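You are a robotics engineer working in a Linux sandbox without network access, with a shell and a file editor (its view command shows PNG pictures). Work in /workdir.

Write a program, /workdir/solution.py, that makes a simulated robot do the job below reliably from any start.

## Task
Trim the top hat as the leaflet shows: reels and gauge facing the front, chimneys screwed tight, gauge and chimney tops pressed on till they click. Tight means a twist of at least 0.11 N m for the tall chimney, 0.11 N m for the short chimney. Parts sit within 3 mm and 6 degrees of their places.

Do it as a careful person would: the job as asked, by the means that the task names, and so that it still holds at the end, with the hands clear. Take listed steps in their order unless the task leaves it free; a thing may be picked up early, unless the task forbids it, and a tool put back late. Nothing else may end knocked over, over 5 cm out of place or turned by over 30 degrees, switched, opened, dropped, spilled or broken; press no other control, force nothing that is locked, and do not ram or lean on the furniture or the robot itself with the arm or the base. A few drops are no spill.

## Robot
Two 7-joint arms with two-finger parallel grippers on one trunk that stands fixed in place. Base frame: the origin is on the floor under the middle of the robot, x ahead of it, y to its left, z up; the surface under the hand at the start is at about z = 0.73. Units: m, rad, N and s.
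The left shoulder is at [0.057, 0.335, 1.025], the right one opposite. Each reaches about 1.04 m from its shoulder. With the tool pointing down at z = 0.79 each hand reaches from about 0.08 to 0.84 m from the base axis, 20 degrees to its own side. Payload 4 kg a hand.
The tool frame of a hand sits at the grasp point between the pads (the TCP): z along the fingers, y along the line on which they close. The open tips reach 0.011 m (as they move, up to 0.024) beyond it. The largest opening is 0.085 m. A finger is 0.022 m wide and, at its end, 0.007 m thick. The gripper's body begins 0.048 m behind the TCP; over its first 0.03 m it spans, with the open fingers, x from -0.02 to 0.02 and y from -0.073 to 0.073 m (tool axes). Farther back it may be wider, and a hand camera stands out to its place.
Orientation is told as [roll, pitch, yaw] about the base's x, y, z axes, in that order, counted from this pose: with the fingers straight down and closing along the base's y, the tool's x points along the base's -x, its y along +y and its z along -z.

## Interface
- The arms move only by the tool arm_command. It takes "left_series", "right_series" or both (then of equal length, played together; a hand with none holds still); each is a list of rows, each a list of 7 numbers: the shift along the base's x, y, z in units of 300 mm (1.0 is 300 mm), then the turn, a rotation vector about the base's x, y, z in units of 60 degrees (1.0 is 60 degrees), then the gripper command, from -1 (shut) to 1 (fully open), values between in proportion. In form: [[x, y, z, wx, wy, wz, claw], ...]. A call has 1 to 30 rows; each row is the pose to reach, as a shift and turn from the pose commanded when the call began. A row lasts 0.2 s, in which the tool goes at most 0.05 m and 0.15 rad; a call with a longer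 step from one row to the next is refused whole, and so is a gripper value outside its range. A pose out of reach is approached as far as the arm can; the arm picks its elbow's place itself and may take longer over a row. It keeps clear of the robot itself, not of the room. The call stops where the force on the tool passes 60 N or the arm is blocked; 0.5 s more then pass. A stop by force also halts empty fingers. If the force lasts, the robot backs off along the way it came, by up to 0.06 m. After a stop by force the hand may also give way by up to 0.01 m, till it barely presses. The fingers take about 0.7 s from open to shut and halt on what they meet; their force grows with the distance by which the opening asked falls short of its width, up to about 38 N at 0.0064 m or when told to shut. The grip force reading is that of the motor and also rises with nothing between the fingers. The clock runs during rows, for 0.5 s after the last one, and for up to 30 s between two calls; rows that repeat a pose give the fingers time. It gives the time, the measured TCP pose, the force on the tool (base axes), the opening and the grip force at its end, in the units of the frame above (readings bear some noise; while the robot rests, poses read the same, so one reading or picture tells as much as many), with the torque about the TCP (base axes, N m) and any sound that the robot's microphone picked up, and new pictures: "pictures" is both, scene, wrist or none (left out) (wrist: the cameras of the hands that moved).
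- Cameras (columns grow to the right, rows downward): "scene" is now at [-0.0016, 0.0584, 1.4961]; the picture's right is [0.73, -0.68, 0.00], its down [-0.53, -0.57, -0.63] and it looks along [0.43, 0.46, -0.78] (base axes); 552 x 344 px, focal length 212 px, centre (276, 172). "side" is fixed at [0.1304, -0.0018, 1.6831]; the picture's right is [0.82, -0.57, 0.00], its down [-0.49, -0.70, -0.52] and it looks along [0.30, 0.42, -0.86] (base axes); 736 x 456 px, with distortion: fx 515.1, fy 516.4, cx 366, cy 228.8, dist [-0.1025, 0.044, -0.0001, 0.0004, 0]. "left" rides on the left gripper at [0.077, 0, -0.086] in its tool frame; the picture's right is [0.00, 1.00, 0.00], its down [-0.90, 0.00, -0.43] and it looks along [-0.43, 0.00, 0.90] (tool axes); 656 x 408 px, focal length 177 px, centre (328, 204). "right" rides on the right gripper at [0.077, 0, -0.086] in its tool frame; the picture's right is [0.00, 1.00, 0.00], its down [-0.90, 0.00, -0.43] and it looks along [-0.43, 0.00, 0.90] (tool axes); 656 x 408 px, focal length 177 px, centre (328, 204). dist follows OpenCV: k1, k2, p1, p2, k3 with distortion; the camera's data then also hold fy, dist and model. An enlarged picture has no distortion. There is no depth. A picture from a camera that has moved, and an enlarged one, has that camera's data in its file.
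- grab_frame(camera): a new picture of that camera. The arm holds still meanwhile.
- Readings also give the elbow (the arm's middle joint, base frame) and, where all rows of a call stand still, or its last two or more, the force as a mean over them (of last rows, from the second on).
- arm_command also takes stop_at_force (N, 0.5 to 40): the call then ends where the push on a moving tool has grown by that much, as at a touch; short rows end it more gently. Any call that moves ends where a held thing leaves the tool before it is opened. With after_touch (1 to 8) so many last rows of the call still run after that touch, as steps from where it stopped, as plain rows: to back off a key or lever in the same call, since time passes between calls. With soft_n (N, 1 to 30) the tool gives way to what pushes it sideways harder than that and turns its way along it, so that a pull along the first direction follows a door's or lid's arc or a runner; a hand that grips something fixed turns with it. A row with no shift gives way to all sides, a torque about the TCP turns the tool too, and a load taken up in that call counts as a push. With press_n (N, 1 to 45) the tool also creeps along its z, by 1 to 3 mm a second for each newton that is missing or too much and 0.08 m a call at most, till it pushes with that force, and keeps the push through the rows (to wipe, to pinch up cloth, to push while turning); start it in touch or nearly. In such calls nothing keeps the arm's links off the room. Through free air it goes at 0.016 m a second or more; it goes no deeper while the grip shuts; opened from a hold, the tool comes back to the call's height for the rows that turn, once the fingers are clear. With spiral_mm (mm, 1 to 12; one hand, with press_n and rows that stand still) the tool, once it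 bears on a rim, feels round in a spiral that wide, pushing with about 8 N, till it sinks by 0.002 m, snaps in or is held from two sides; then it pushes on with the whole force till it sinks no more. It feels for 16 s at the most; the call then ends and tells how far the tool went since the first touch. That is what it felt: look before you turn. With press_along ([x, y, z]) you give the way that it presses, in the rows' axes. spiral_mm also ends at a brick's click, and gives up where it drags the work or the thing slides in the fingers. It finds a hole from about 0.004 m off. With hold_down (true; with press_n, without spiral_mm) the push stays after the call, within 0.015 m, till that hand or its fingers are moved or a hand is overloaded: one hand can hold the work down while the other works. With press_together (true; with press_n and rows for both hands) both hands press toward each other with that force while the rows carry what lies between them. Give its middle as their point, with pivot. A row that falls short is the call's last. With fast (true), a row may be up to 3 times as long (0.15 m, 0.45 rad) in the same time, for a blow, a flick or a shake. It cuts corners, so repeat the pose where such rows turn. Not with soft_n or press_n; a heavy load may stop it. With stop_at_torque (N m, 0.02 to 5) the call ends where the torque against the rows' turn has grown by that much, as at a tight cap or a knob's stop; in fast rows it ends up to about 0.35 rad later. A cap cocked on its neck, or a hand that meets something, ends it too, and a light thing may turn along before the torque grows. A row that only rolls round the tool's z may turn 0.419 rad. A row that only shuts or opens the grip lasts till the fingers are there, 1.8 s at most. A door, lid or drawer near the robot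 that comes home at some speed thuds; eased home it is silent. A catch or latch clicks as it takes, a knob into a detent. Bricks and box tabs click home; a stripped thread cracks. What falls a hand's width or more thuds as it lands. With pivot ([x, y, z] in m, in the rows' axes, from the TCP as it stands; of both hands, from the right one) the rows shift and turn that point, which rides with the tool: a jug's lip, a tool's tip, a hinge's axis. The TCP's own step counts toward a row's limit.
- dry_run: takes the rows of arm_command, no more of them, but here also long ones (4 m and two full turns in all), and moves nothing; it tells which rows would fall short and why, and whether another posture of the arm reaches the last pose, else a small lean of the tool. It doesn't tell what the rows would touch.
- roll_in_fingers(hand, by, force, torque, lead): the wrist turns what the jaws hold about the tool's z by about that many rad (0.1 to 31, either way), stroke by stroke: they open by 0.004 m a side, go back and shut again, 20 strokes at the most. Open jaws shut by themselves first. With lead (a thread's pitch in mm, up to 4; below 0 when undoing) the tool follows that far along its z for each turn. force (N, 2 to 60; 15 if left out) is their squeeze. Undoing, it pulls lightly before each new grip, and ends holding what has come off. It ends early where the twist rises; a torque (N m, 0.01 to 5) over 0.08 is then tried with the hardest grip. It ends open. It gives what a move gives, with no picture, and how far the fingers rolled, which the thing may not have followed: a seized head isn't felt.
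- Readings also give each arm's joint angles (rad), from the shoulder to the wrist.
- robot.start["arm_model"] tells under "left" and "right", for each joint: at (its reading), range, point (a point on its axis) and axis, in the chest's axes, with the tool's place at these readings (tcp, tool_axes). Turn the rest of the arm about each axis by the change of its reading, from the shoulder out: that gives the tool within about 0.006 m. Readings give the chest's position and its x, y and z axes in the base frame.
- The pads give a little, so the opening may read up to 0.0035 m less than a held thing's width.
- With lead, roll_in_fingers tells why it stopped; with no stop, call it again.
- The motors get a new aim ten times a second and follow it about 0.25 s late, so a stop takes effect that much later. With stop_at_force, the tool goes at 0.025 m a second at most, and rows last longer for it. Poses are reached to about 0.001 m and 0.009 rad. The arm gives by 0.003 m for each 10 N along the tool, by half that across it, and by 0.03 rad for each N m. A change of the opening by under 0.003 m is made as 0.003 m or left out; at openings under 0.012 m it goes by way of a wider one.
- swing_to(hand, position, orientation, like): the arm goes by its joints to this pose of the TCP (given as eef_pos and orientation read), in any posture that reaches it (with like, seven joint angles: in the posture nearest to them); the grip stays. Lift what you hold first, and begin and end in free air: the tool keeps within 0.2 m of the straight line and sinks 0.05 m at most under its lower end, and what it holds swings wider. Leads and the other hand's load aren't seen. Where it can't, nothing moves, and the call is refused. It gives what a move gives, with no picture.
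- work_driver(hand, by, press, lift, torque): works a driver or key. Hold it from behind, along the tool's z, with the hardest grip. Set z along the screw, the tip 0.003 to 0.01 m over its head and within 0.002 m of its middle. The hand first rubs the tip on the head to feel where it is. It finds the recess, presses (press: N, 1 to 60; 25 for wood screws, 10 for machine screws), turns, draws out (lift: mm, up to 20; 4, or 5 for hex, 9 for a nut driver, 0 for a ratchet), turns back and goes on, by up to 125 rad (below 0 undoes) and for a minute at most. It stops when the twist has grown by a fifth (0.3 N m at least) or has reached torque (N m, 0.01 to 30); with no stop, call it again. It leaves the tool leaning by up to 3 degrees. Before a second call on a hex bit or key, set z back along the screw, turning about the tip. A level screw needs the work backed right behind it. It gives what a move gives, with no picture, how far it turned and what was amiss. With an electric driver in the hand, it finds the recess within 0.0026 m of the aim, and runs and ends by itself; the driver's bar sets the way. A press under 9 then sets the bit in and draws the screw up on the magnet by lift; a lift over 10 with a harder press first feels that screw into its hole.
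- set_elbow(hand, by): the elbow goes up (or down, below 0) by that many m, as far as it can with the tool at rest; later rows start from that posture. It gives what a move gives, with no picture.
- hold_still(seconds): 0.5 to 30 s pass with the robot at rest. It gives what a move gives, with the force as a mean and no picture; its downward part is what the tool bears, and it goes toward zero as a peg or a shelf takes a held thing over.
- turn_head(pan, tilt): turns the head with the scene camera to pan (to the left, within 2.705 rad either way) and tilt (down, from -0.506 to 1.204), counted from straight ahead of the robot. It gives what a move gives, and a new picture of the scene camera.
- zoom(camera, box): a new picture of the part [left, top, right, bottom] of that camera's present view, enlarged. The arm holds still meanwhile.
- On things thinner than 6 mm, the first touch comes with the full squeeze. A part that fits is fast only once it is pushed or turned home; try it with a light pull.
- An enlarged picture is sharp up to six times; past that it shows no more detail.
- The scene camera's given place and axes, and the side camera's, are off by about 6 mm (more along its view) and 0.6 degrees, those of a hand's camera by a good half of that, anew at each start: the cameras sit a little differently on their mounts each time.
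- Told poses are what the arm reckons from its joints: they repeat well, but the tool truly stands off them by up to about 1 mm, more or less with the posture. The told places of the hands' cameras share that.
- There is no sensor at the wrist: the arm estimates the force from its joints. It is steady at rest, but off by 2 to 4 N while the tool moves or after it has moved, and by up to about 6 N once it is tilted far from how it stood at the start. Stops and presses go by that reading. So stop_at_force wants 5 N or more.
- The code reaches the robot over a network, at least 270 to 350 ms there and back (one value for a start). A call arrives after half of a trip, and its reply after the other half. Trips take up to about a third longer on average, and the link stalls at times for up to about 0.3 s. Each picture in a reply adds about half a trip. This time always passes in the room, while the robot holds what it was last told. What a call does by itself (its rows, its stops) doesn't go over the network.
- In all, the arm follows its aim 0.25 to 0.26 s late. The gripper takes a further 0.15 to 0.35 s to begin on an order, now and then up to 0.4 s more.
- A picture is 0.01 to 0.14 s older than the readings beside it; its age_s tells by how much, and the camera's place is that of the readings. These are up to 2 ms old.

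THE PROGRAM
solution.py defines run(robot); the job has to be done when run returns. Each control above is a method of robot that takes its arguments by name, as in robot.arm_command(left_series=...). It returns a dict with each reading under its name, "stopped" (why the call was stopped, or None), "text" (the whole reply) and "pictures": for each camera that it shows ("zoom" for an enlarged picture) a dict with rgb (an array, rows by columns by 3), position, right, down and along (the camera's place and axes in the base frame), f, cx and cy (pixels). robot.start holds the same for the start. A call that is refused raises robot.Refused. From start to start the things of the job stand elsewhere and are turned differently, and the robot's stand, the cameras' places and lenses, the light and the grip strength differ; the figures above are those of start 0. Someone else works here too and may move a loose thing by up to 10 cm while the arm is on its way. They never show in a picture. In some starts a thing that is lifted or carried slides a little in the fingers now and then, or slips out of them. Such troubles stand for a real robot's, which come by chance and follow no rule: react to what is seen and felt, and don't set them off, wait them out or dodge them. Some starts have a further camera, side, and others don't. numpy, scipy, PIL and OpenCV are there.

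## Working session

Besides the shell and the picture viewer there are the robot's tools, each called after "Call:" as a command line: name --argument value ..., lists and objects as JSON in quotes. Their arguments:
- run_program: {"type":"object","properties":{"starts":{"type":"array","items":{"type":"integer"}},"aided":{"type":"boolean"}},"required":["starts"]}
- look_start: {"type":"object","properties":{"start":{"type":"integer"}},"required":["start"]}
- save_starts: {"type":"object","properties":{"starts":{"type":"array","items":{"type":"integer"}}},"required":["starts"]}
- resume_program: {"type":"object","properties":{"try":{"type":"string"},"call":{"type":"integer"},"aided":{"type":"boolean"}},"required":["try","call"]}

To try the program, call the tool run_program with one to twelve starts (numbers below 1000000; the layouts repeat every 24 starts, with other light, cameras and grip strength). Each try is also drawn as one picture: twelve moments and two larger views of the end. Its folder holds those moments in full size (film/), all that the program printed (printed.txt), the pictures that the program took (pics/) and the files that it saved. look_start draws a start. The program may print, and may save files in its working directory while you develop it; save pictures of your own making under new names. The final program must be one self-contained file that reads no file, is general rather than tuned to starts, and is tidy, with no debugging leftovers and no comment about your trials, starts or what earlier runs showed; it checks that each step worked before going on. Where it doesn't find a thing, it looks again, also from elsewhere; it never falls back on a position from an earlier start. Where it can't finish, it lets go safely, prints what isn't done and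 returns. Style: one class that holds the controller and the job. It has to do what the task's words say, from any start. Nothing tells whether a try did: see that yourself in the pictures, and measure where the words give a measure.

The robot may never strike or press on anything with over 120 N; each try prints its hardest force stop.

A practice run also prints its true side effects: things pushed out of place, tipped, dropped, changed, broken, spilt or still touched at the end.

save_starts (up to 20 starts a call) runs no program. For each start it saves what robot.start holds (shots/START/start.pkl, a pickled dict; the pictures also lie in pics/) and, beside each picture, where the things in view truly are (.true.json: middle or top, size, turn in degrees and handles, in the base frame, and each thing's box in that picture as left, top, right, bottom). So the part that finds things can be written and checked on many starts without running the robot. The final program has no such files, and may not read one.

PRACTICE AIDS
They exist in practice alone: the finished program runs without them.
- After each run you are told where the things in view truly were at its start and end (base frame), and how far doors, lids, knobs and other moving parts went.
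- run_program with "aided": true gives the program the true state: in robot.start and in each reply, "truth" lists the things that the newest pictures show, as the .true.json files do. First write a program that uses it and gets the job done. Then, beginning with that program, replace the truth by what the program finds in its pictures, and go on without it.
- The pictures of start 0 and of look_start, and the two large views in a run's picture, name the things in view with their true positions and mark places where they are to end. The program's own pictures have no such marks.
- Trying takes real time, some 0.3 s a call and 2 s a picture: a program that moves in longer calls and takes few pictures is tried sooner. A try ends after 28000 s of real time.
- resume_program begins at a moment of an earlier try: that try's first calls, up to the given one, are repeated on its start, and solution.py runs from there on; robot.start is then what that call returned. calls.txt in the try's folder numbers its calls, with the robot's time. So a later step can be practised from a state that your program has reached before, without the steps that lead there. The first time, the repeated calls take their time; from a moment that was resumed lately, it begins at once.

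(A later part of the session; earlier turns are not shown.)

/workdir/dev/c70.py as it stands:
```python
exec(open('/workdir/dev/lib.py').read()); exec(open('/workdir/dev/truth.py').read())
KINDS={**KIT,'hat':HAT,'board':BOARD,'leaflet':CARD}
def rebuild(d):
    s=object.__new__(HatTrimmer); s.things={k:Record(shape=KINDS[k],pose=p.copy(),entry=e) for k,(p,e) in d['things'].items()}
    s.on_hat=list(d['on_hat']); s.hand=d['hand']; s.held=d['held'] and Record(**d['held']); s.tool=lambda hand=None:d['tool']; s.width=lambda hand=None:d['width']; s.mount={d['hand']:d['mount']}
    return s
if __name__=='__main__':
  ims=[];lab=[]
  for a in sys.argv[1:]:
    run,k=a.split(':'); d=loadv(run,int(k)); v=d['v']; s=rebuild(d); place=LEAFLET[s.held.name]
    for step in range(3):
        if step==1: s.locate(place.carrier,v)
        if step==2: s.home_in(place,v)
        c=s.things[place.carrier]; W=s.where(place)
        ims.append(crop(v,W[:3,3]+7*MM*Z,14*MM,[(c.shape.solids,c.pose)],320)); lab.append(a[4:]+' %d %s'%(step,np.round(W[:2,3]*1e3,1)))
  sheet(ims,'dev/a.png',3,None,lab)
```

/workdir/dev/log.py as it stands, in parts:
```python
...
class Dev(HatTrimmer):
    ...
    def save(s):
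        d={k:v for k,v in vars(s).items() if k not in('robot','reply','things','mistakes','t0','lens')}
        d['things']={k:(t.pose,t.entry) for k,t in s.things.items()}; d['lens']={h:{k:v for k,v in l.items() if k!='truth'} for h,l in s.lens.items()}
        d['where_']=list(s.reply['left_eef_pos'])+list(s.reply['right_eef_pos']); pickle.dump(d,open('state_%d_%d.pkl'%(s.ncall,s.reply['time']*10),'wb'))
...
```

Call:
run_program --starts '[1000,1007,1014,1021]' --aided false

```text
start 1000: the program ran to its end; ended at 1145 s after 411 calls; force stops 0; side effects: none; picture: runs/051_start1000/film.png
truly, at the start (base frame, m): felt top hat middle [0.4, 0.6, 0.794], turned -90.0 degrees; leather hatband middle [0.439, 0.943, 0.756], turned -97.0 degrees; red thread reel middle [0.265, 0.341, 0.757], turned -108.0 degrees; yellow thread reel middle [0.275, 0.45, 0.757], turned -90.0 degrees; green thread reel middle [0.28, 0.27, 0.757], turned -90.0 degrees; blue thread reel middle [0.275, 0.39, 0.757], turned -90.0 degrees; purple thread reel middle [0.335, 0.295, 0.757], turned -90.0 degrees; copper feather middle [0.525, 0.345, 0.8], turned -90.0 degrees; copper feather middle [0.525, 0.285, 0.8], turned -90.0 degrees; crown plate middle [0.265, 0.178, 0.748], turned -79.0 degrees; tall chimney middle [0.46, 0.275, 0.773], turned -90.0 degrees; cone cowl middle [0.396, 0.218, 0.751], turned 38.0 degrees; short chimney middle [0.395, 0.275, 0.762], turned -90.0 degrees; ball whistle middle [0.207, 0.335, 0.743], turned -179.0 degrees; steam gauge middle [0.52, 0.42, 0.769], turned -90.0 degrees; top hat leaflet middle [0.678, 0.587, 0.863], turned -90.0 degrees
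truly, at the end (base frame, m): felt top hat middle [0.4, 0.598, 0.794], turned -93.0 degrees; leather hatband middle [0.384, 0.599, 0.76], turned -93.0 degrees; red thread reel middle [0.334, 0.692, 0.764], turned -14.0 degrees; yellow thread reel middle [0.3, 0.654, 0.764], turned -13.0 degrees; green thread reel middle [0.286, 0.605, 0.764], turned 72.0 degrees; blue thread reel middle [0.294, 0.555, 0.764], turned 55.0 degrees; purple thread reel middle [0.324, 0.514, 0.764], turned 18.0 degrees; copper feather middle [0.465, 0.675, 0.809], turned 139.0 degrees; copper feather middle [0.457, 0.515, 0.809], turned 34.0 degrees; crown plate middle [0.397, 0.599, 0.84], turned -93.0 degrees; tall chimney middle [0.418, 0.631, 0.868], turned -71.0 degrees; cone cowl middle [0.418, 0.631, 0.904], turned 124.0 degrees; short chimney middle [0.414, 0.563, 0.857], turned -65.0 degrees; ball whistle middle [0.414, 0.563, 0.883], turned -18.0 degrees; steam gauge middle [0.375, 0.6, 0.864], turned -93.0 degrees; grey project board middle [0.4, 0.6, 0.746], turned -90.0 degrees
The hat is trimmed.

start 1007: the program ran to its end; ended at 1208 s after 539 calls; force stops 0; side effects: none; picture: runs/051_start1007/film.png
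truly, at the start (base frame, m): felt top hat middle [0.778, -0.071, 0.794], turned -135.0 degrees; leather hatband middle [1.022, 0.189, 0.756], turned -136.0 degrees; red thread reel middle [0.476, -0.175, 0.757], turned -47.0 degrees; yellow thread reel middle [0.583, -0.089, 0.757], turned -135.0 degrees; green thread reel middle [0.46, -0.219, 0.757], turned -135.0 degrees; blue thread reel middle [0.541, -0.131, 0.757], turned -135.0 degrees; purple thread reel middle [0.516, -0.241, 0.757], turned -135.0 degrees; copper feather middle [0.686, -0.34, 0.8], turned -135.0 degrees; copper feather middle [0.643, -0.382, 0.8], turned -135.0 degrees; crown plate middle [0.724, -0.471, 0.739], turned 161.0 degrees; tall chimney middle [0.59, -0.343, 0.773], turned -135.0 degrees; cone cowl middle [0.513, -0.395, 0.751], turned 87.0 degrees; short chimney middle [0.534, -0.293, 0.752], turned 65.0 degrees; ball whistle middle [0.383, -0.214, 0.743], turned 88.0 degrees; steam gauge middle [0.735, -0.283, 0.769], turned -135.0 degrees
truly, at the end (base frame, m): felt top hat middle [0.795, -0.072, 0.794], turned -131.0 degrees; leather hatband middle [0.783, -0.062, 0.76], turned -133.0 degrees; red thread reel middle [0.802, 0.041, 0.764], turned -35.0 degrees; yellow thread reel middle [0.752, 0.034, 0.764], turned -144.0 degrees; green thread reel middle [0.71, 0.005, 0.764], turned -88.0 degrees; blue thread reel middle [0.685, -0.039, 0.764], turned -74.0 degrees; purple thread reel middle [0.682, -0.09, 0.764], turned -42.0 degrees; copper feather middle [0.893, -0.055, 0.809], turned 101.0 degrees; copper feather middle [0.785, -0.173, 0.809], turned 175.0 degrees; crown plate middle [0.792, -0.07, 0.84], turned -132.0 degrees; tall chimney middle [0.83, -0.057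, 0.868], turned -139.0 degrees; cone cowl middle [0.83, -0.057, 0.904], turned 44.0 degrees; short chimney middle [0.785, -0.108, 0.857], turned -141.0 degrees; ball whistle middle [0.785, -0.108, 0.883], turned -55.0 degrees; steam gauge middle [0.776, -0.055, 0.864], turned -133.0 degrees
The hat is trimmed.

start 1014: the program ran to its end; ended at 1023 s after 421 calls; force stops 1, the hardest at 65 N; side effects: none; picture: runs/051_start1014/film.png
truly, at the start (base frame, m): felt top hat middle [0.45, 0.5, 0.794], turned -90.0 degrees; leather hatband middle [0.431, 0.821, 0.756], turned -156.0 degrees; red thread reel middle [0.325, 0.23, 0.757], turned -90.0 degrees; yellow thread reel middle [0.325, 0.35, 0.757], turned -90.0 degrees; green thread reel middle [0.33, 0.17, 0.757], turned -90.0 degrees; blue thread reel middle [0.325, 0.29, 0.757], turned -90.0 degrees; purple thread reel middle [0.385, 0.195, 0.757], turned -90.0 degrees; copper feather middle [0.575, 0.245, 0.8], turned -90.0 degrees; copper feather middle [0.575, 0.185, 0.8], turned -90.0 degrees; crown plate middle [0.476, 0.275, 0.748], turned -90.0 degrees; tall chimney middle [0.51, 0.175, 0.773], turned -90.0 degrees; cone cowl middle [0.265, 0.148, 0.744], turned -86.0 degrees; short chimney middle [0.445, 0.175, 0.762], turned -90.0 degrees; ball whistle middle [0.261, 0.235, 0.743], turned 4.0 degrees; steam gauge middle [0.57, 0.32, 0.769], turned -90.0 degrees; grey project board middle [0.45, 0.5, 0.746], turned -90.0 degrees
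truly, at the end (base frame, m): felt top hat middle [0.452, 0.499, 0.794], turned -95.0 degrees; leather hatband middle [0.437, 0.502, 0.76], turned -96.0 degrees; red thread reel middle [0.39, 0.596, 0.764], turned -47.0 degrees; yellow thread reel middle [0.354, 0.559, 0.764], turned -4.0 degrees; green thread reel middle [0.338, 0.511, 0.764], turned -2.0 degrees; blue thread reel middle [0.345, 0.461, 0.764], turned 38.0 degrees; purple thread reel middle [0.373, 0.418, 0.764], turned -118.0 degrees; copper feather middle [0.521, 0.574, 0.809], turned -43.0 degrees; copper feather middle [0.505, 0.415, 0.809], turned 33.0 degrees; crown plate middle [0.449, 0.5, 0.84], turned -95.0 degrees; tall chimney middle [0.472, 0.532, 0.868], turned -87.0 degrees; cone cowl middle [0.472, 0.532, 0.904], turned 72.0 degrees; short chimney middle [0.465, 0.464, 0.857], turned -84.0 degrees; ball whistle middle [0.465, 0.464, 0.883], turned 166.0 degrees; steam gauge middle [0.427, 0.502, 0.864], turned -95.0 degrees; grey project board middle [0.45, 0.5, 0.746], turned -90.0 degrees
The hat is trimmed.

start 1021: the program ran to its end; ended at 1365 s after 515 calls; force stops 0; side effects: none; picture: runs/051_start1021/film.png
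truly, at the start (base frame, m): felt top hat middle [0.777, 0.094, 0.794], turned -135.0 degrees; leather hatband middle [0.994, 0.336, 0.756], turned 82.0 degrees; red thread reel middle [0.498, -0.009, 0.757], turned -135.0 degrees; yellow thread reel middle [0.583, 0.076, 0.757], turned -135.0 degrees; green thread reel middle [0.459, -0.055, 0.757], turned -135.0 degrees; blue thread reel middle [0.541, 0.033, 0.757], turned -135.0 degrees; purple thread reel middle [0.516, -0.076, 0.757], turned -135.0 degrees; copper feather middle [0.686, -0.175, 0.8], turned -135.0 degrees; copper feather middle [0.644, -0.217, 0.8], turned -135.0 degrees; crown plate middle [0.394, -0.13, 0.748], turned 71.0 degrees; tall chimney middle [0.59, -0.179, 0.773], turned -135.0 degrees; cone cowl middle [0.643, -0.03, 0.751], turned -147.0 degrees; short chimney middle [0.544, -0.133, 0.762], turned -135.0 degrees; ball whistle middle [0.691, -0.058, 0.752], turned -67.0 degrees; steam gauge middle [0.735, -0.118, 0.769], turned -135.0 degrees
truly, at the end (base frame, m): felt top hat middle [0.778, 0.094, 0.794], turned -135.0 degrees; leather hatband middle [0.765, 0.104, 0.76], turned -135.0 degrees; red thread reel middle [0.79, 0.206, 0.764], turned -134.0 degrees; yellow thread reel middle [0.739, 0.2, 0.764], turned -147.0 degrees; green thread reel middle [0.696, 0.174, 0.764], turned -100.0 degrees; blue thread reel middle [0.669, 0.131, 0.764], turned -94.0 degrees; purple thread reel middle [0.664, 0.08, 0.764], turned -66.0 degrees; copper feather middle [0.686, -0.175, 0.8], turned -135.0 degrees; copper feather middle [0.644, -0.217, 0.8], turned -135.0 degrees; crown plate middle [0.775, 0.098, 0.84], turned -134.0 degrees; tall chimney middle [0.591, -0.179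, 0.773], turned -135.0 degrees; cone cowl middle [0.643, -0.03, 0.751], turned -147.0 degrees; short chimney middle [0.459, -0.068, 0.762], turned 93.0 degrees; ball whistle middle [0.692, -0.059, 0.752], turned -61.0 degrees; steam gauge middle [0.735, -0.118, 0.769], turned -135.0 degrees
Stopped: the short chimney is nowhere to be seen.
Not done: short chimney, tall chimney, cone, ball, gauge, right feather, left feather.
```

```bash
cd /workdir; ls runs/051_start1021 | head; wc -l runs/051_start1021/calls.txt; cut -c1-220 runs/051_start1021/calls.txt | sed -n 150,260p
```

```text
calls.txt
film
film.png
pics
printed.txt
solution.py
515 runs/051_start1021/calls.txt
150 405.2 s arm_command
151 406.8 s arm_command
152 407.1 s zoom
153 408.9 s arm_command
154 412.5 s arm_command
155 412.8 s zoom
156 415.5 s zoom
157 418.4 s arm_command
158 420.2 s arm_command
159 421.5 s arm_command
160 423.1 s arm_command
161 423.4 s zoom
162 426.6 s zoom
163 429.7 s arm_command
164 432.5 s arm_command
165 433.9 s arm_command
166 435.6 s arm_command
167 435.8 s zoom
168 441.7 s arm_command
169 442.1 s zoom
170 443.7 s arm_command
171 445.7 s arm_command
172 447.3 s arm_command
173 447.6 s zoom
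174 449.5 s arm_command
175 455.9 s arm_command
176 456.2 s zoom
177 457.0 s zoom
178 460.0 s arm_command
179 462.4 s arm_command
180 464.0 s arm_command
181 465.6 s arm_command
182 465.9 s zoom
183 470.0 s arm_command
184 470.4 s zoom
185 471.7 s arm_command
186 474.5 s arm_command
187 476.1 s arm_command
188 476.4 s zoom
189 478.2 s arm_command
190 481.1 s arm_command
191 484.1 s arm_command
192 484.5 s zoom
193 487.6 s arm_command
194 488.0 s zoom
195 490.3 s set_elbow
196 494.1 s arm_command
197 494.4 s zoom
198 501.8 s arm_command
199 502.1 s zoom
200 505.6 s arm_command
201 505.9 s zoom
202 513.2 s arm_command
203 513.5 s zoom
204 514.9 s arm_command
205 517.1 s arm_command
206 518.8 s arm_command
207 519.1 s zoom
208 520.8 s arm_command
209 525.7 s arm_command
210 526.0 s zoom
211 530.9 s arm_command
212 532.4 s arm_command
213 533.6 s arm_command
214 535.2 s arm_command
215 538.0 s arm_command
216 538.4 s zoom
217 539.7 s arm_command
218 542.0 s arm_command
219 543.4 s arm_command
220 543.8 s zoom
221 545.5 s arm_command
222 548.3 s arm_command
223 551.2 s arm_command
224 551.5 s zoom
225 554.0 s arm_command
226 554.3 s zoom
227 556.7 s arm_command
228 557.0 s zoom
229 591.6 s arm_command
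230 595.9 s arm_command
231 596.2 s zoom
232 596.7 s zoom
233 597.3 s zoom
234 597.8 s zoom
235 600.5 s arm_command
236 600.8 s zoom
237 601.3 s zoom
238 601.8 s zoom
239 602.3 s zoom
240 602.8 s zoom
241 605.9 s arm_command
242 606.2 s zoom
243 606.7 s zoom
244 607.2 s zoom
245 618.9 s arm_command
246 623.5 s arm_command
247 623.9 s zoom
248 626.6 s arm_command
249 626.9 s zoom
250 634.6 s arm_command
251 635.0 s zoom
252 637.2 s arm_command
253 637.6 s zoom
254 645.1 s arm_command
255 645.4 s zoom
256 647.7 s arm_command
257 648.0 s zoom
258 655.8 s arm_command
259 660.0 s arm_command
260 660.3 s zoom
```

View /workdir/runs/051_start1021/film.png

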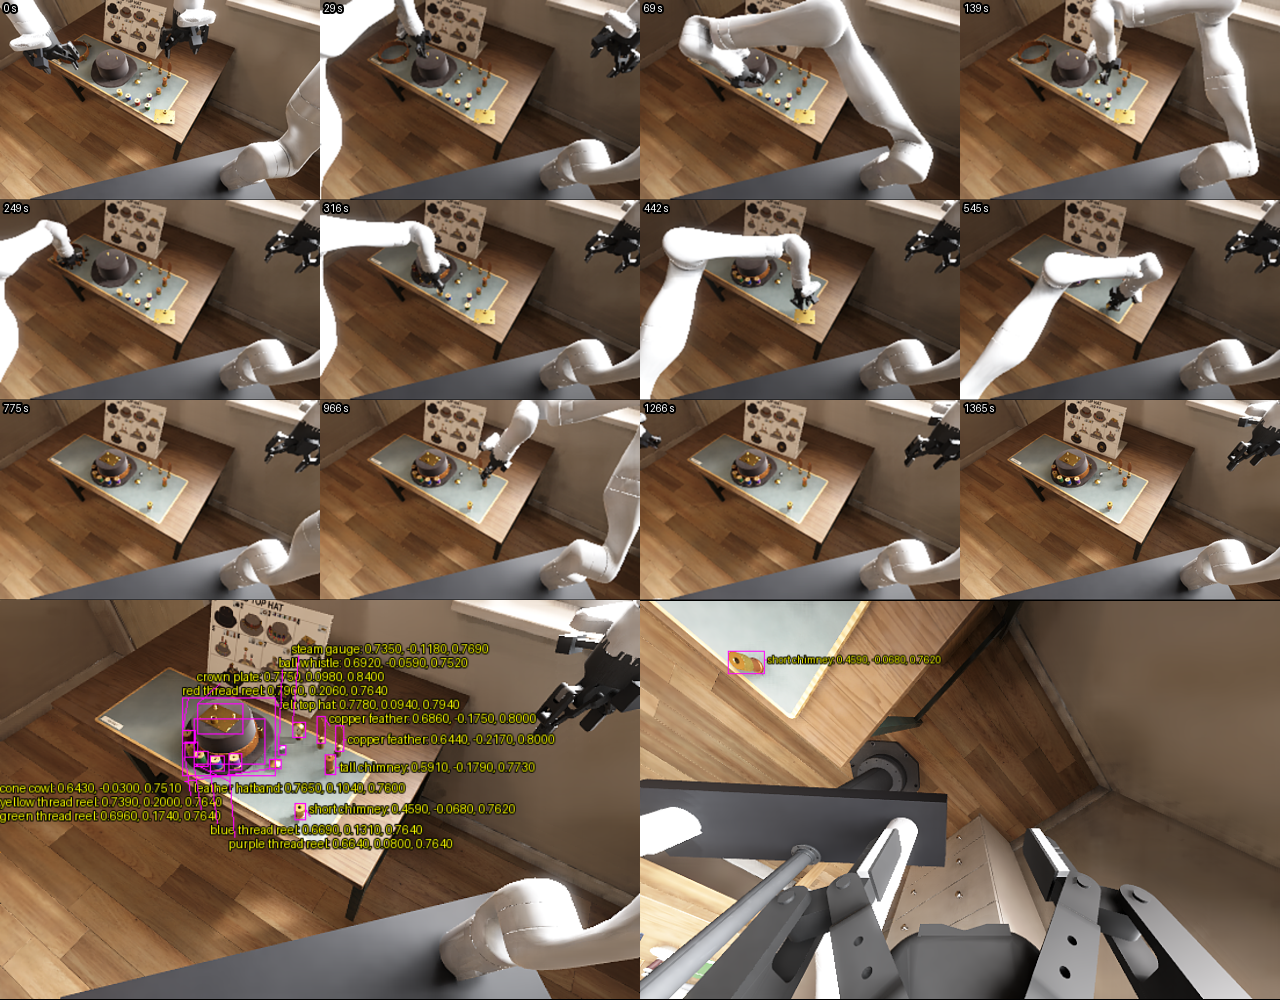

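```bash
cd /workdir; ls runs/051_start1021/pics | head -5; ls runs/051_start1021/pics | wc -l; ls runs/051_start1021/pics | grep png | sed -n 55,110p | tr '\n' ' '; ls dev; cat dev/c75.py | head -60
```

```text
000_left.json
000_left.png
000_right.json
000_right.png
000_scene.json
460
160_zoom.png 164_zoom.png 167_zoom.png 168_zoom.png 174_zoom.png 176_zoom.png 180_zoom.png 183_zoom.png 184_zoom.png 190_zoom.png 191_zoom.png 196_zoom.png 199_zoom.png 203_zoom.png 206_zoom.png 207_zoom.png 213_zoom.png 215_zoom.png 219_zoom.png 223_zoom.png 225_zoom.png 229_zoom.png 231_zoom.png 233_zoom.png 235_zoom.png 240_zoom.png 243_zoom.png 249_zoom.png 253_zoom.png 258_zoom.png 260_zoom.png 262_zoom.png 266_zoom.png 267_zoom.png 268_zoom.png 269_zoom.png 271_zoom.png 272_zoom.png 273_zoom.png 274_zoom.png 275_zoom.png 277_zoom.png 278_zoom.png 279_zoom.png 283_zoom.png 285_zoom.png 287_zoom.png 289_zoom.png 291_zoom.png 293_zoom.png 297_zoom.png 299_zoom.png 301_zoom.png 303_zoom.png 305_zoom.png 307_zoom.png L.sh
a.png
b.png
build.sh
bundle.py
c1.py
c10.py
c11.py
c12.py
c13.py
c14.py
c2.py
c20.py
c21.py
c22.py
c23.py
c24.py
c25.py
c26.py
c3.py
c30.py
c31.py
c32.py
c33.py
c34.py
c35.py
c36.py
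c37.py
c38.py
c4.py
c40.py
c41.py
c42.py
c43.py
c44.py
c45.py
c46.py
c47.py
c48.py
c49.py
c5.py
c50.py
c51.py
c52.py
c53.py
c54.py
c55.py
c56.py
c57.py
c58.py
c59.py
c6.py
c60.py
c61.py
c62.py
c7.py
c70.py
c71.py
c72.py
c73.py
c74.py
c75.py
c76.py
c8.py
c9.py
devbase.py
dials.pkl
e1.py
e2.py
e3.py
e50.py
e51.py
e52.py
e53.py
e54.py
ed.py
h1.py
h2.py
h3.py
h3.sh
h4.py
h5.py
h6.py
h7.py
lib.py
lib0.py
log.py
m1.py
mkstate.py
mock.py
o1.txt
p1_geom.py
p2_solid.py
p3_motion.py
p4_see.py
p6.pkl
pairs.pkl
r1.py
r1.sh
sheet.py
sol_051.py
t1.py
t2.py
t3.py
t4.py
t5.py
t6.py
t7.py
t8.py
t9.py
tcommon.py
truth.py
util.py
viz.py
x1.py
x10.py
x11.py
x2.py
x3.py
x30.py
x31.py
x4.py
x5.py
x6.py
x7.py
x8.py
x9.py
__name__='x'; exec(open('/workdir/dev/c70.py').read())
import re
ims=[];lab=[]
for a in sys.argv[2:]:
    run,k,name=a.split(':'); k=int(k); D=[loadv(run,k+i) for i in range(3)]; views=[d['v'] for d in D]; s=rebuild(D[0]); s.mistakes=[]; s.last_seen={}
    x,y=map(float,re.search(r'round %d %d \w+ \[ *(\S+) +(\S+) *\]'%(k,k+2),logof(run)).groups())
    spot=apply(s.things['board'].pose,np.array([x,y,0])*MM); kind=KIT[name]; t0=time.time()
    F=best_first(propped_sightings(views,kind,s.free_floor([spot],0.11),s.solids('board')))
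    print(a,'%.0fs'%(time.time()-t0),[(round(f[0],2),round(tilt(f[2])/DEG),s.is_free(kind,f[2],False)) for f in F[:6]],np.round(centre_of(name,kind,F[0][2]),3),flush=True)
    for v in views: ims.append(crop(v,apply(F[0][2],kind.mark),0.08,[(kind.solids,F[0][2])],330)); lab.append(a)
    if F[0][0]>LIKELY:
        s.note(name,kind,F[0][2]); s.calibrated=['left','right']; s.balked=[]; t0=time.time()
        try: m=s.plan(name); print('  plan',m.hand,m.width,m.place is LEAFLET[name],'%.1fs'%(time.time()-t0))
        except Trouble as e: print('  ',e)
sheet(ims,sys.argv[1],3,None,lab)
```

```bash
cd /workdir; cat src/s3_kit.py; cat src/s6_find.py
```

```text
# ---------------------------------------------------------------- the kit (mm and degrees)

TABLE, BOARD_TOP = 0.730, 0.739
UPRIGHT = turn(X * 90 * DEG)
PEGS = [polar(114, angle) for angle in (-142, -116, -90, -64, -38)]
TUBES = [polar(102, angle) for angle in (38, 142)]
STUDS = [at(34, 15.7), at(-34, 15.7)]
BOSS = at(0, -22)
PAD_SPOTS = [(0, 4, 0.0), (0, 8, 0.05), (0, 12, 0.15), (0, 16, 0.4), (0, 19, 0.8), (6, 20, 1.5), (-6, 20, 1.5)]
PAD_EDGES = [(5.5, 16.5, 0.0), (-5.5, 16.5, 0.0)]


def handle(frame, width, pitches, azimuths=(0,), cost=0.0, spots=PAD_SPOTS):
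    """Ways to pinch a part across `width`: (tool pose in the part's frame, width, cost) for each."""
    return [(frame @ at(0, 0, 0, azimuth) @ turn(Y * pitch * DEG) @ at(0, 0, 0, flip) @ FINGERS_DOWN
             @ at(-across, 0, -deep), width * MM, cost + extra)
            for azimuth, pitch, flip, (across, deep, extra) in itertools.product(azimuths, pitches, (0, 180), spots)]


def shape(solids, holds=(), fold=1, rests=((0, 0),), mark=(0, 0, 0), holder=None, drags=()):
    """A kind of thing.

    fold: how many turns about its axis look alike; rests: (tilt, roll) of the ways it lies on a table;
    mark: its most striking spot; holder: the stand in which it is kept upright;
    drags: further holds that are too weak to lift it by.
    """
    lifts, holds = np.arange(len(holds) + len(drags)) < len(holds), [*holds, *drags]
    points = skin(solids, 6 * MM) if max(solid.size for solid in solids) < 0.12 else np.zeros((1, 3))
    twins = np.array([at(0, 0, 0, 360 * k / fold) for k in range(fold)])
    lying = [turn(Y * tipped * DEG) @ turn(Z * roll * DEG) @ at(*-np.array(mark)) for tipped, roll in rests]
    return Record(solids=solids, points=points, fold=fold, twins=twins, holder=holder, mark=np.array(mark) * MM,
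                  rests=[raised(rest, -apply(rest, points)[:, 2].min()) for rest in lying],
                  grasps=np.array([twins @ hold[0] for hold in holds]), lifts=lifts,
                  widths=np.array([hold[1] for hold in holds]), costs=np.array([hold[2] for hold in holds]))


def chimney(height):
    flange = height - 12.2
    solids = [rod(13.75, 0, 16.7, "brass"), rod(10.75, 16.7, flange, "copper", rims="none"),
              rod(13, flange, flange + 3, "copper"), rod(4.8, flange + 3, height, "copper")]
    holds = handle(at(0, 0, 11), 27.5, ANY_PITCH) + handle(at(0, 0, flange), 26, ANY_PITCH, cost=1.0)
    return shape(solids, holds, 24, [(0, 0), (90.8, 0)], (0, 0, height * 0.4))


ANY_PITCH, STEEP, FLATTER, ANY_SIDE = range(0, 136, 15), range(0, 51, 10), range(0, 61, 10), range(0, 360, 15)
TAB = [(-21, -9.5), (-21, 9.5)] + [9.5 * polar(1, angle)[:2, 0] for angle in range(-90, 91, 30)]
BLADE = [(side * half, z) for side in (-1, 1)
         for half, z in ((2, 43), (9, 53), (13, 72), (12.5, 90), (8.5, 108), (0, 122))]

BOARD = shape([box((-430, 430), (-165, 165), (-9, 0), "wood"), box((-900, 900), (-200, 700), (-60, -9))])
CARD = shape([box((-210, 210), (0, 305), (-1.5, 0), "paper", at(0, 0, 1) @ turn(X * 60 * DEG)),
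              box((-210, 210), (0, 193), (0, 2), "paper")])
HAT = shape([rod(140, 0, 4, None), rod(89.5, 4, 90, "felt", top=85, rims="top"), rod(82, 90, 91.5, None),
             *(rod(4, 91.5, 109.2, "brass", frame=stud, rims="none") for stud in STUDS),
             *(rod(4, 109.2, 110, "brass", top=3.2, frame=stud, rims="top") for stud in STUDS)])
BAND = shape([rod(93, 0, 34, "leather", bore=90), *(rod(2.7, 2.5, 28, "brass", frame=peg) for peg in PEGS),
              *(slab(TAB, 0, 2.5, "brass", peg) for peg in PEGS),
              *(rod(7.3, 0, 34, "brass", bore=5.4, frame=tube) for tube in TUBES)],
             [hold for angle in (-129, -103, -77, -51) for pitch in (15, 20, 25, 30, 40, 50, 58) for hold in
              handle(polar(111, angle, 15), 56.7, [pitch], spots=[(0, 8.2 + pitch / 8.5, 0.3 * (pitch < 20))])],
             drags=[hold for angle in range(-165, 180, 15) for hold in
                    handle(polar(91.5, angle, 26) @ at(0, 0, 0, 90), 3, FLATTER, (0, 180), 1.0, PAD_EDGES)]
             + [hold for tube in TUBES for hold in
                handle(raised(tube, 22 * MM), 14.6, FLATTER[2:], (-10, 0, 10), 1.5, PAD_EDGES)])
PLATE = shape([box((-52, 52), (-38, 38), (0, 4), "brass"), rod(10, 4, 19, "brass", bore=5.5, frame=BOSS),
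               *(rod(5, 4, 4.1, "hole", frame=at(x, 20), rims="top") for x in (-34, 34))],
              handle(raised(BOSS, 14 * MM), 20, STEEP, ANY_SIDE, spots=PAD_SPOTS[3:]), mark=(0, -22, 12))
REEL = shape([rod(13.9, 0, 2, "wood", bore=3.3), rod(13.2, 2, 34, "thread", rims="none"),
              rod(13.9, 34, 36, "wood", bore=3.3)],
             handle(at(0, 0, 18), 27.5, ANY_PITCH), 24, [(0, 0), (90, 0)], (0, 0, 18))
SHORT, TALL = chimney(46), chimney(68)
CONE = shape([rod(9, 0, 12.5, "brass"), rod(17, 12.5, 13.8, "brass"), rod(17, 13.8, 24, "brass", top=1.5, rims="none")],
             handle(at(0, 0, 13), 34, range(0, 166, 15)), 24, [(0, 0), (57, 0), (144, 0)], (0, 0, 12))
BALL = shape([rod(9, 0, 10, "steel"), sphere(11, 15.5, "steel")],
             handle(at(0, 0, 15), 22, ANY_PITCH), 24, [(0, 0), (85, 0)], (0, 0, 13))
DIAL = at(0, 0, 41) @ UPRIGHT
LOW_HOLDER, HIGH_HOLDER = (shape([rod(11, 0, height, "wood", bore=4.5)], fold=24) for height in (12, 22))
GAUGE = shape([rod(4, 0, 16, "brass"), rod(6.5, 16, 23, "brass"), rod(19, -5.7, 5.7, "brass", frame=DIAL, rims="none"),
               rod(17.7, -7, 7, "brass", frame=DIAL)],
              handle(at(0, 0, 41), 14, FLATTER, (0, 180)) + handle(at(0, 0, 41), 38, ANY_PITCH, (90, 270), 2.6)
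              + [hold for angle in (-60, -40, -20, 20, 40, 60) for hold in
                 handle(at(0, 0, 41) @ turn(Y * angle * DEG), 38, range(60, 121, 15), (90, 270), 3.1, PAD_SPOTS[3:5])],
              rests=[(90, 90), (90, -90)], mark=(0, 0, 38), holder=LOW_HOLDER)
FEATHER = shape([rod(3.8, 0, 28, "brass"), rod(7, 28, 39, "brass"), rod(7, 39, 43, "brass", top=2, rims="none"),
                 slab(BLADE, -1.2, 1.2, "copper", UPRIGHT)],
                handle(at(0, 0, 103), 2.4, range(0, 61, 10), spots=PAD_SPOTS[:4])
                + handle(at(0, 0, 33.5), 14, (45, 60, 75, 90), (90,), 2.0)
                + handle(at(0, 0, 33.5), 14, (45, 60, 75, 90), (30, 60, 120, 150), 4.0, PAD_SPOTS[2:5]),
                2, [(90, 90)], (0, 0, 34), HIGH_HOLDER)


def seat(kind, carrier, pose, entry, joint=None):
    """A part's place on its carrier, how far it slides on (mm) and how it is made fast."""
    return Record(shape=kind, carrier=carrier, pose=pose, entry=entry * MM, joint=joint)


COLOURS = ("red", "yellow", "green", "blue", "purple")
LEAFLET = {
    "band": seat(BAND, "hat", at(0, 0, 4), 88),
    **{colour + " reel": seat(REEL, "band", raised(peg, 2.5 * MM), 25.5) for colour, peg in zip(COLOURS, PEGS)},
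    "plate": seat(PLATE, "hat", at(0, -4.3, 91.5), 18.5),
    "short chimney": seat(SHORT, "hat", raised(STUDS[0], 95.5 * MM), 14.5, "screw"),
    "tall chimney": seat(TALL, "hat", raised(STUDS[1], 95.5 * MM), 14.5, "screw"),
    "cone": seat(CONE, "tall chimney", at(0, 0, 58.5), 9.5, "click"),
    "ball": seat(BALL, "short chimney", at(0, 0, 36.5), 9.5, "click"),
    "gauge": seat(GAUGE, "plate", raised(BOSS, 4 * MM), 15, "click"),
    "right feather": seat(FEATHER, "band", TUBES[0] @ at(0, 0, 6, 90), 28),
    "left feather": seat(FEATHER, "band", TUBES[1] @ at(0, 0, 6, 90), 28),
}
KIT = {**{name: place.shape for name, place in LEAFLET.items()},
       "gauge holder": LOW_HOLDER, "first feather holder": HIGH_HOLDER, "second feather holder": HIGH_HOLDER}
# ---------------------------------------------------------------- finding things, and ways to move them

# Rounds of looking: places of the camera, and the spots it takes pictures of (mm on the board).
SURVEY = [([(170, -150), (420, -30), (300, 230)], [(130, -110), (370, -110), (190, 90), (400, 90), (290, 250)]),
          ([(-200, -120), (-300, 70)], [(-320, 0)])]
# Patches of the table that are searched one by one for what is still missing then.
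PATCHES = [(290, -150), (60, -160), (310, 240), (420, 0), (230, 30), (-160, -150), (-380, -120), (-320, 200),
           (520, -130), (520, 200), (0, 60), (330, 420), (-520, 60), (-330, 400)]
TABLE_TOP = box((-590, 590), (-215, 450), (-100, 100))
HEADROOM = box((-2000, 2000), (-2000, 2000), (0, 865))
HUES = {"red reel": 2, "yellow reel": 48, "green reel": 115, "blue reel": 224, "purple reel": 297}
LYING_FLAT = np.array([4 * MM, 4 * MM, 0.2 * MM, 0.1 * DEG, 0.1 * DEG, 3 * DEG])
LYING_ANYHOW = np.array([4 * MM, 4 * MM, 1.5 * MM, 4 * DEG, 4 * DEG, 4 * DEG])
SEATED = np.array([1.5 * MM, 1.5 * MM, 0.5 * MM, 1.5 * DEG, 1.5 * DEG, 3 * DEG])


def likely_hats(views):
    """The poses at which wide pictures show the outline of a hat best."""
    solids = [rod(140, 0, 5, "felt", rims="top"), HAT.solids[1]]
    offsets, found = grid(0.05, 0.008), []
    for x, y in itertools.product(np.arange(0.25, 1.1, 0.1), np.arange(-0.8, 0.9, 0.1)):
        pose = flat_pose(x, y, BOARD_TOP)
        scores = search(views, solids, [pose], offsets, 0.008)[0]
        found.append((scores.max(), shift(offsets[scores.argmax()]) @ pose))
    poses = []
    for score, pose in sorted(found, key=lambda pair: -pair[0]):
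        if score > 0.18 and all(np.linalg.norm(pose[:3, 3] - other[:3, 3]) > 0.08 for other in poses):
            poses.append(pose)
    return poses[:2]


def band_sightings(views, spots, screens):
    """Where the band may lie near the spots: (share of edges that fit, shape, pose, False)."""
    offsets, found = grid(0.04, 0.004), []
    for tile in np.concatenate([spot + grid(0.16, 0.08) for spot in spots]):
        scores = search(views, BAND.solids[:1], [shift(tile)], offsets, 0.004, screens)[0]
        found.append((scores.max(), shift(tile + offsets[scores.argmax()])))
    score, pose = max(found, key=lambda pair: pair[0])
    if score < 0.15:
        return []
    pose, _ = fit_pose(views, BAND.solids[:1], pose, LYING_FLAT, screens)
    poses = [pose @ at(0, 0, 0, yaw) for yaw in np.arange(0, 360, 1.5)]
    scores = search(views, BAND.solids[1:], poses, grid(2 * MM, 2 * MM), 2 * MM, placed(BAND.solids[:1], pose))
    pose, share = fit_pose(views, BAND.solids, poses[scores.max(1).argmax()], LYING_FLAT, screens)
    return [(share, BAND, levelled(pose, BOARD_TOP), False)]


def peaks(points, scores, least, most):
    """The points with the highest scores, 2 cm apart at least."""
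    spots, scores = [], scores.copy()
    while len(spots) < most and scores.max() > least:
        spots.append(points[scores.argmax()])
        scores[np.linalg.norm(points - spots[-1], axis=1) < 0.02] = -np.inf
    return spots


def busy_spots(views, points, known, most):
    """The points over which the pictures show edges that run every way and belong to nothing known."""
    total, count = np.zeros((2, len(points)))
    over = points + 0.014 * Z
    for view in views:
        shown = in_sight(view, over, known)
        if not shown.any():
            continue
        middle = np.median(over[shown], 0)
        view = reduced(view, middle, MM)
        grain, scale = view.grain.copy(), view.f / np.linalg.norm(middle - view.camera[:3, 3])
        pixels = project(view, edges(known, view.camera[:3, 3], 2 * MM)[0])
        for pixel in pixels[inside(view, pixels, 0)]:
            cv2.circle(grain, np.int32(pixel + 0.5).tolist(), 3, (0, 0), -1)
        grain *= np.linalg.norm(grain, axis=2, keepdims=True)
        busy = (cv2.GaussianBlur(np.linalg.norm(grain, axis=2), (0, 0), 8 * MM * scale)
                - np.linalg.norm(cv2.GaussianBlur(grain, (0, 0), 8 * MM * scale), axis=2))
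        total += shown * np.sqrt(np.maximum(sample(busy, project(view, over)[:, None])[:, 0, 0], 0))
        count += shown
    return peaks(points, total / (count + 0.3), 0.12, most)


def gleam(view, points):
    """By how much a picture is whiter at the points than anywhere on a ring of a ball's size round them."""
    white = cv2.GaussianBlur(np.log(view.rgb.min(2) + np.float32(30)), (0, 0), 2)
    ring = circle(12 * MM, 0, 6 * MM)[0] @ view.camera[:3, :3].T
    values = sample(white, project(view, points[:, None] + np.vstack([np.zeros(3), ring])))[..., 0]
    return values[:, 0] - values[:, 1:].max(1)


def gleaming_spots(views, points, known, most):
    over = points + 0.023 * Z
    scores = [np.clip(gleam(view, over), 0, 0.2) * in_sight(view, over, known, -2 * MM) for view in views]
    return peaks(points, np.sum(scores, 0), 0.05, most)


def tint(views, points, screens, normals=None, palest=256):
    """The median chroma at points of a surface, as a complex number whose angle is the hue; 0 if unseen."""
    colours = []
    for view in views:
        shown = in_sight(view, points, screens, -1.5 * MM)
        if normals is not None:
            shown &= np.sum(unit(view.camera[:3, 3] - points) * normals, 1) > 0.25
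        pixels = sample(view.rgb, project(view, points)[:, None])[shown, 0]
        colours += list(pixels[pixels.min(1) < palest])
    if len(colours) < 5:
        return 0j
    chroma = np.log(np.array(colours) + 10.0) @ np.exp(2j * np.pi / 3 * np.arange(3))
    return complex(np.median(chroma.real), np.median(chroma.imag))


def reel_name(views, pose, screens):
    """The name of the reel at a pose, after the colour of its thread; None if that isn't to be seen."""
    points = np.concatenate([circle(13 * MM, z * MM, 3 * MM)[0] for z in (10, 14, 18, 22)])
    chroma = tint(views, apply(pose, points), screens + placed(REEL.solids[::2], pose),
                  unit(points * (1, 1, 0)) @ pose[:3, :3].T)
    if abs(chroma) > 0.2:
        return min(HUES, key=lambda name: abs(wrap(np.angle(chroma) - HUES[name] * DEG)))


def stem_found(views, pose, screens):
    """The pose of a lying gauge, turned about its dial if the pictures show its stem better elsewhere."""
    dial, _ = fit_pose(views, GAUGE.solids[2:], pose, LYING_ANYHOW, screens)
    poses = [turn(Z * angle * DEG, apply(dial, DIAL[:3, 3])) @ dial for angle in range(0, 360, 3)]
    scores = search(views, GAUGE.solids[:2], poses, grid(MM, MM), MM, screens + placed(GAUGE.solids[2:], dial))
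    blocked = [clearance(apply(way, np.outer((2, 8, 14), Z) * MM), screens) < MM for way in poses]
    return best_fit(views, GAUGE.solids, [pose, poses[np.argmax(scores.max(1) - blocked)]], LYING_ANYHOW, screens)[0]


def face_forward(views, pose, screens):
    """The gauge's pose, turned about if that puts its face, known by the dark needle, where the model has it."""
    def votes(side):
        disc, total = apply(side @ DIAL, grid(9 * MM, 0.5 * MM) + 7 * MM * Z), 0.0
        for view in views:
            facing = unit(disc[0] - view.camera[:3, 3]) @ side[:3, 1]
            if facing > 0.25 and in_sight(view, disc, screens, -1.5 * MM).all():
                pixels = project(view, disc).reshape(round(len(disc) ** 0.5), -1, 2)
                light = cv2.GaussianBlur(np.log(sample(view.rgb, pixels).mean(2) + 20), (0, 0), 1)
                total += cv2.morphologyEx(light, cv2.MORPH_BLACKHAT, np.ones((11, 11)))[4:-4, 4:-4].max() - 0.48
        return total

    return max([pose, pose @ at(0, 0, 0, 180)], key=votes)


def evidence(views, kind, pose, share, screens):
    """How sure it is that a part is there, by the share of its edges that fit and by its looks.

    The ball mirrors what is round it, so its outline is faint; its white highlight gives it away.
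    """
    if kind is not BALL and kind is not CONE:
        return share
    core = apply(pose, kind.mark + 0.6 * (kind.points - kind.mark))
    chroma = tint(views, core, screens, palest=170)
    if kind is CONE:
        return share * (abs(chroma) > 0.25 and 33 * DEG < np.angle(chroma) < 70 * DEG)
    gleams = [gleam(view, core).max() for view in views if in_sight(view, core, screens).mean() > 0.7]
    return (share + 0.25) * (bool(gleams) and np.median(gleams) > 0.04 and abs(chroma) < 0.45)


def views_of(views, point):
    """From each place of the camera the picture that shows a point best."""
    views = [view for view in views if inside(view, project(view, point), 25)]
    views = sorted(views, key=lambda view: -np.max(abs(project(view, point) / view.size - 0.5)))
    return list({view.camera[:3, 3].round(2).tobytes(): view for view in views}.values())


def sighting(views, kind, pose, share, screens, standing=False):
    """What a fit comes to: (evidence, shape, pose, whether in a holder)."""
    pose = face_forward(views, pose, screens) if kind is GAUGE else pose
    shown = max(in_sight(view, apply(pose, kind.points), screens).mean() for view in views)
    share = evidence(views, kind, pose, share, screens) * min(2 * shown, 1)
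    return share - 0.1 * (len(views) < 2) - 0.08 * (kind is BALL and tilt(pose) > 40 * DEG), kind, pose, standing


def part_sightings(views, kinds, spot, lying, screens):
    """The best fits of the kinds at a spot."""
    screens = [solid for solid in screens if np.linalg.norm(solid.middle - spot) < solid.size + 0.15]
    views = [view for view in views_of(views, spot + 0.014 * Z) if in_sight(view, spot[None] + 0.014 * Z, screens)[0]]
    offsets, found = grid(0.022 if lying else 0.016, 0.002), []
    for kind in kinds if views else ():
        ways = [(rest, kind.solids) for rest in kind.rests if (tilt(rest) > DEG) == lying]
        if kind.holder and not lying:
            ways = [(np.eye(4), kind.holder.solids + kind.solids)]
        for rest, solids in ways:
            count = 1 if kind.fold > 2 and not lying else 48 if kind is PLATE else 24
            poses = [shift(spot) @ at(0, 0, 0, 360 * k / count) @ rest for k in range(count)]
            scores = search(views, solids, poses, offsets, 0.002, screens)
            scores[:, np.linalg.norm(offsets, axis=1) > 0.01] *= kind is not BALL
            which, where = np.unravel_index(scores.argmax(), scores.shape)
            found.append((scores.max(), kind, solids, shift(offsets[where]) @ poses[which]))
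    sightings = []
    for score, kind, solids, pose in sorted(found, key=lambda entry: -entry[0])[:3]:
        if score > 0.15 or kind is BALL:
            spread = LYING_ANYHOW * (1, 1, 2, 1, 1, 1.5) if lying or kind is PLATE else LYING_FLAT * (1, 1, 1, 1, 1, 3)
            pose = stem_found(views, pose, screens) if lying and kind is GAUGE else pose
            pose, share = fit_pose(views, solids, pose, spread, screens)
            sightings.append(sighting(views, kind, pose, share, screens, solids is not kind.solids))
    return sightings


def propped_sightings(views, kind, points, screens):
    """The best fits of a part that leans on something and has its lowest point on the level of one of the points."""
    middle = points.mean(0)
    poses = [at(0, 0, 0, yaw) @ turn(axis * lean * DEG) @ rest for rest in kind.rests for axis in (X, Y)
             for lean in (-45, -30, -15, 15, 30, 45) for yaw in range(0, 360, 9)]
    poses = [shift(middle - apply(pose, kind.points)[:, 2].min() * Z) @ pose for pose in poses]
    scores = search(views, kind.solids, poses, points - middle, 0.005)
    found = []
    for k in np.argsort(-scores.max(1))[:16]:
        pose = shift(points[scores[k].argmax()] - middle) @ poses[k]
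        for spread in (2 * LYING_ANYHOW, LYING_ANYHOW):
            pose, share = fit_pose(views, kind.solids, pose, spread, screens, (14, 9, *REACHES))
        if kind is PLATE:
            share = min(share, 0.1 + fit_pose(views, kind.solids[1:], pose, SEATED / 9, screens, REACHES[-1:])[1])
        found.append(sighting(views, kind, pose, share, screens))
    return found


def best_first(sightings):
    return sorted(sightings, key=lambda entry: -entry[0])


def first_clear(options, slack_of):
    """The first option with slack to spare, or else the one that lacks least; and its slack."""
    best = (None, -np.inf)
    for option in options:
        best = max(best, (option, slack_of(option)), key=lambda pair: pair[1])
        if best[1] >= 0:
            break
    return best


def cheapest_chain(cost, penalty=5.0, most=3):
    """The cheapest moves (from, to, hold) from node 0 to node 1, given each hold's cost at each node."""
    to_go = np.where(np.arange(len(cost)) == 1, 0.0, np.inf)
    levels = []
    for _ in range(most if len(cost) > 2 else 1):
        arrive = cost + to_go[:, None]
        ends, leave = arrive.argmin(0), cost + arrive.min(0)
        holds, to_go = leave.argmin(1), leave.min(1) + penalty
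        levels.append((ends, holds, to_go[0]))
        to_go[:2] = np.inf
    count = int(np.argmin([level[2] for level in levels]))
    if np.isinf(levels[count][2]):
        return []
    chain, node = [], 0
    for ends, holds, _ in levels[count::-1]:
        chain.append((node, ends[holds[node]], holds[node]))
        node = chain[-1][1]
    return chain
```

```bash
cd /workdir; cat dev/sheet.py | head -30; cat runs/051_start1021/pics/243_zoom.json; python3 - <<'E'
from PIL import Image, ImageDraw
d='runs/051_start1021/pics/'
ks=[235,240,243,249,253,258,260,262,266,267,268,269]
W,H=440,274
im=Image.new('RGB',(3*W,4*H))
for i,k in enumerate(ks):
    a=Image.open(d+'%03d_zoom.png'%k).convert('RGB').resize((W,H)); ImageDraw.Draw(a).text((4,4),str(k),fill=(255,0,255)); im.paste(a,((i%3)*W,(i//3)*H))
im.save('dev/a.png')
E
```

```text
import sys
from PIL import Image, ImageDraw
def sheet(files, out, cols=3, w=None, labels=None):
    ims=[Image.open(f).convert('RGB') if isinstance(f,str) else Image.fromarray(f) for f in files]
    if w: ims=[i.resize((w,int(i.height*w/i.width)),Image.LANCZOS) for i in ims]
    W=max(i.width for i in ims);H=max(i.height for i in ims)
    rows=(len(ims)+cols-1)//cols
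    S=Image.new('RGB',(W*cols,H*rows))
    for k,i in enumerate(ims):
        S.paste(i,((k%cols)*W,(k//cols)*H))
        lab=labels[k] if labels else (files[k][-30:] if isinstance(files[k],str) else str(k))
        ImageDraw.Draw(S).text(((k%cols)*W+3,(k//cols)*H+3),lab,fill=(0,255,255))
    S.save(out)
if __name__=='__main__':
    sheet(sys.argv[4:],sys.argv[1],int(sys.argv[2]),int(sys.argv[3]) or None)
{"position": [0.4438, -0.1045, 0.8896], "right": [-0.9691, 0.247, -0.0016], "down": [0.2418, 0.9501, 0.197], "along": [0.0502, 0.1905, -0.9804], "f": 512.0, "cx": 327.3, "cy": 129.0, "age_s": 0.086}
```

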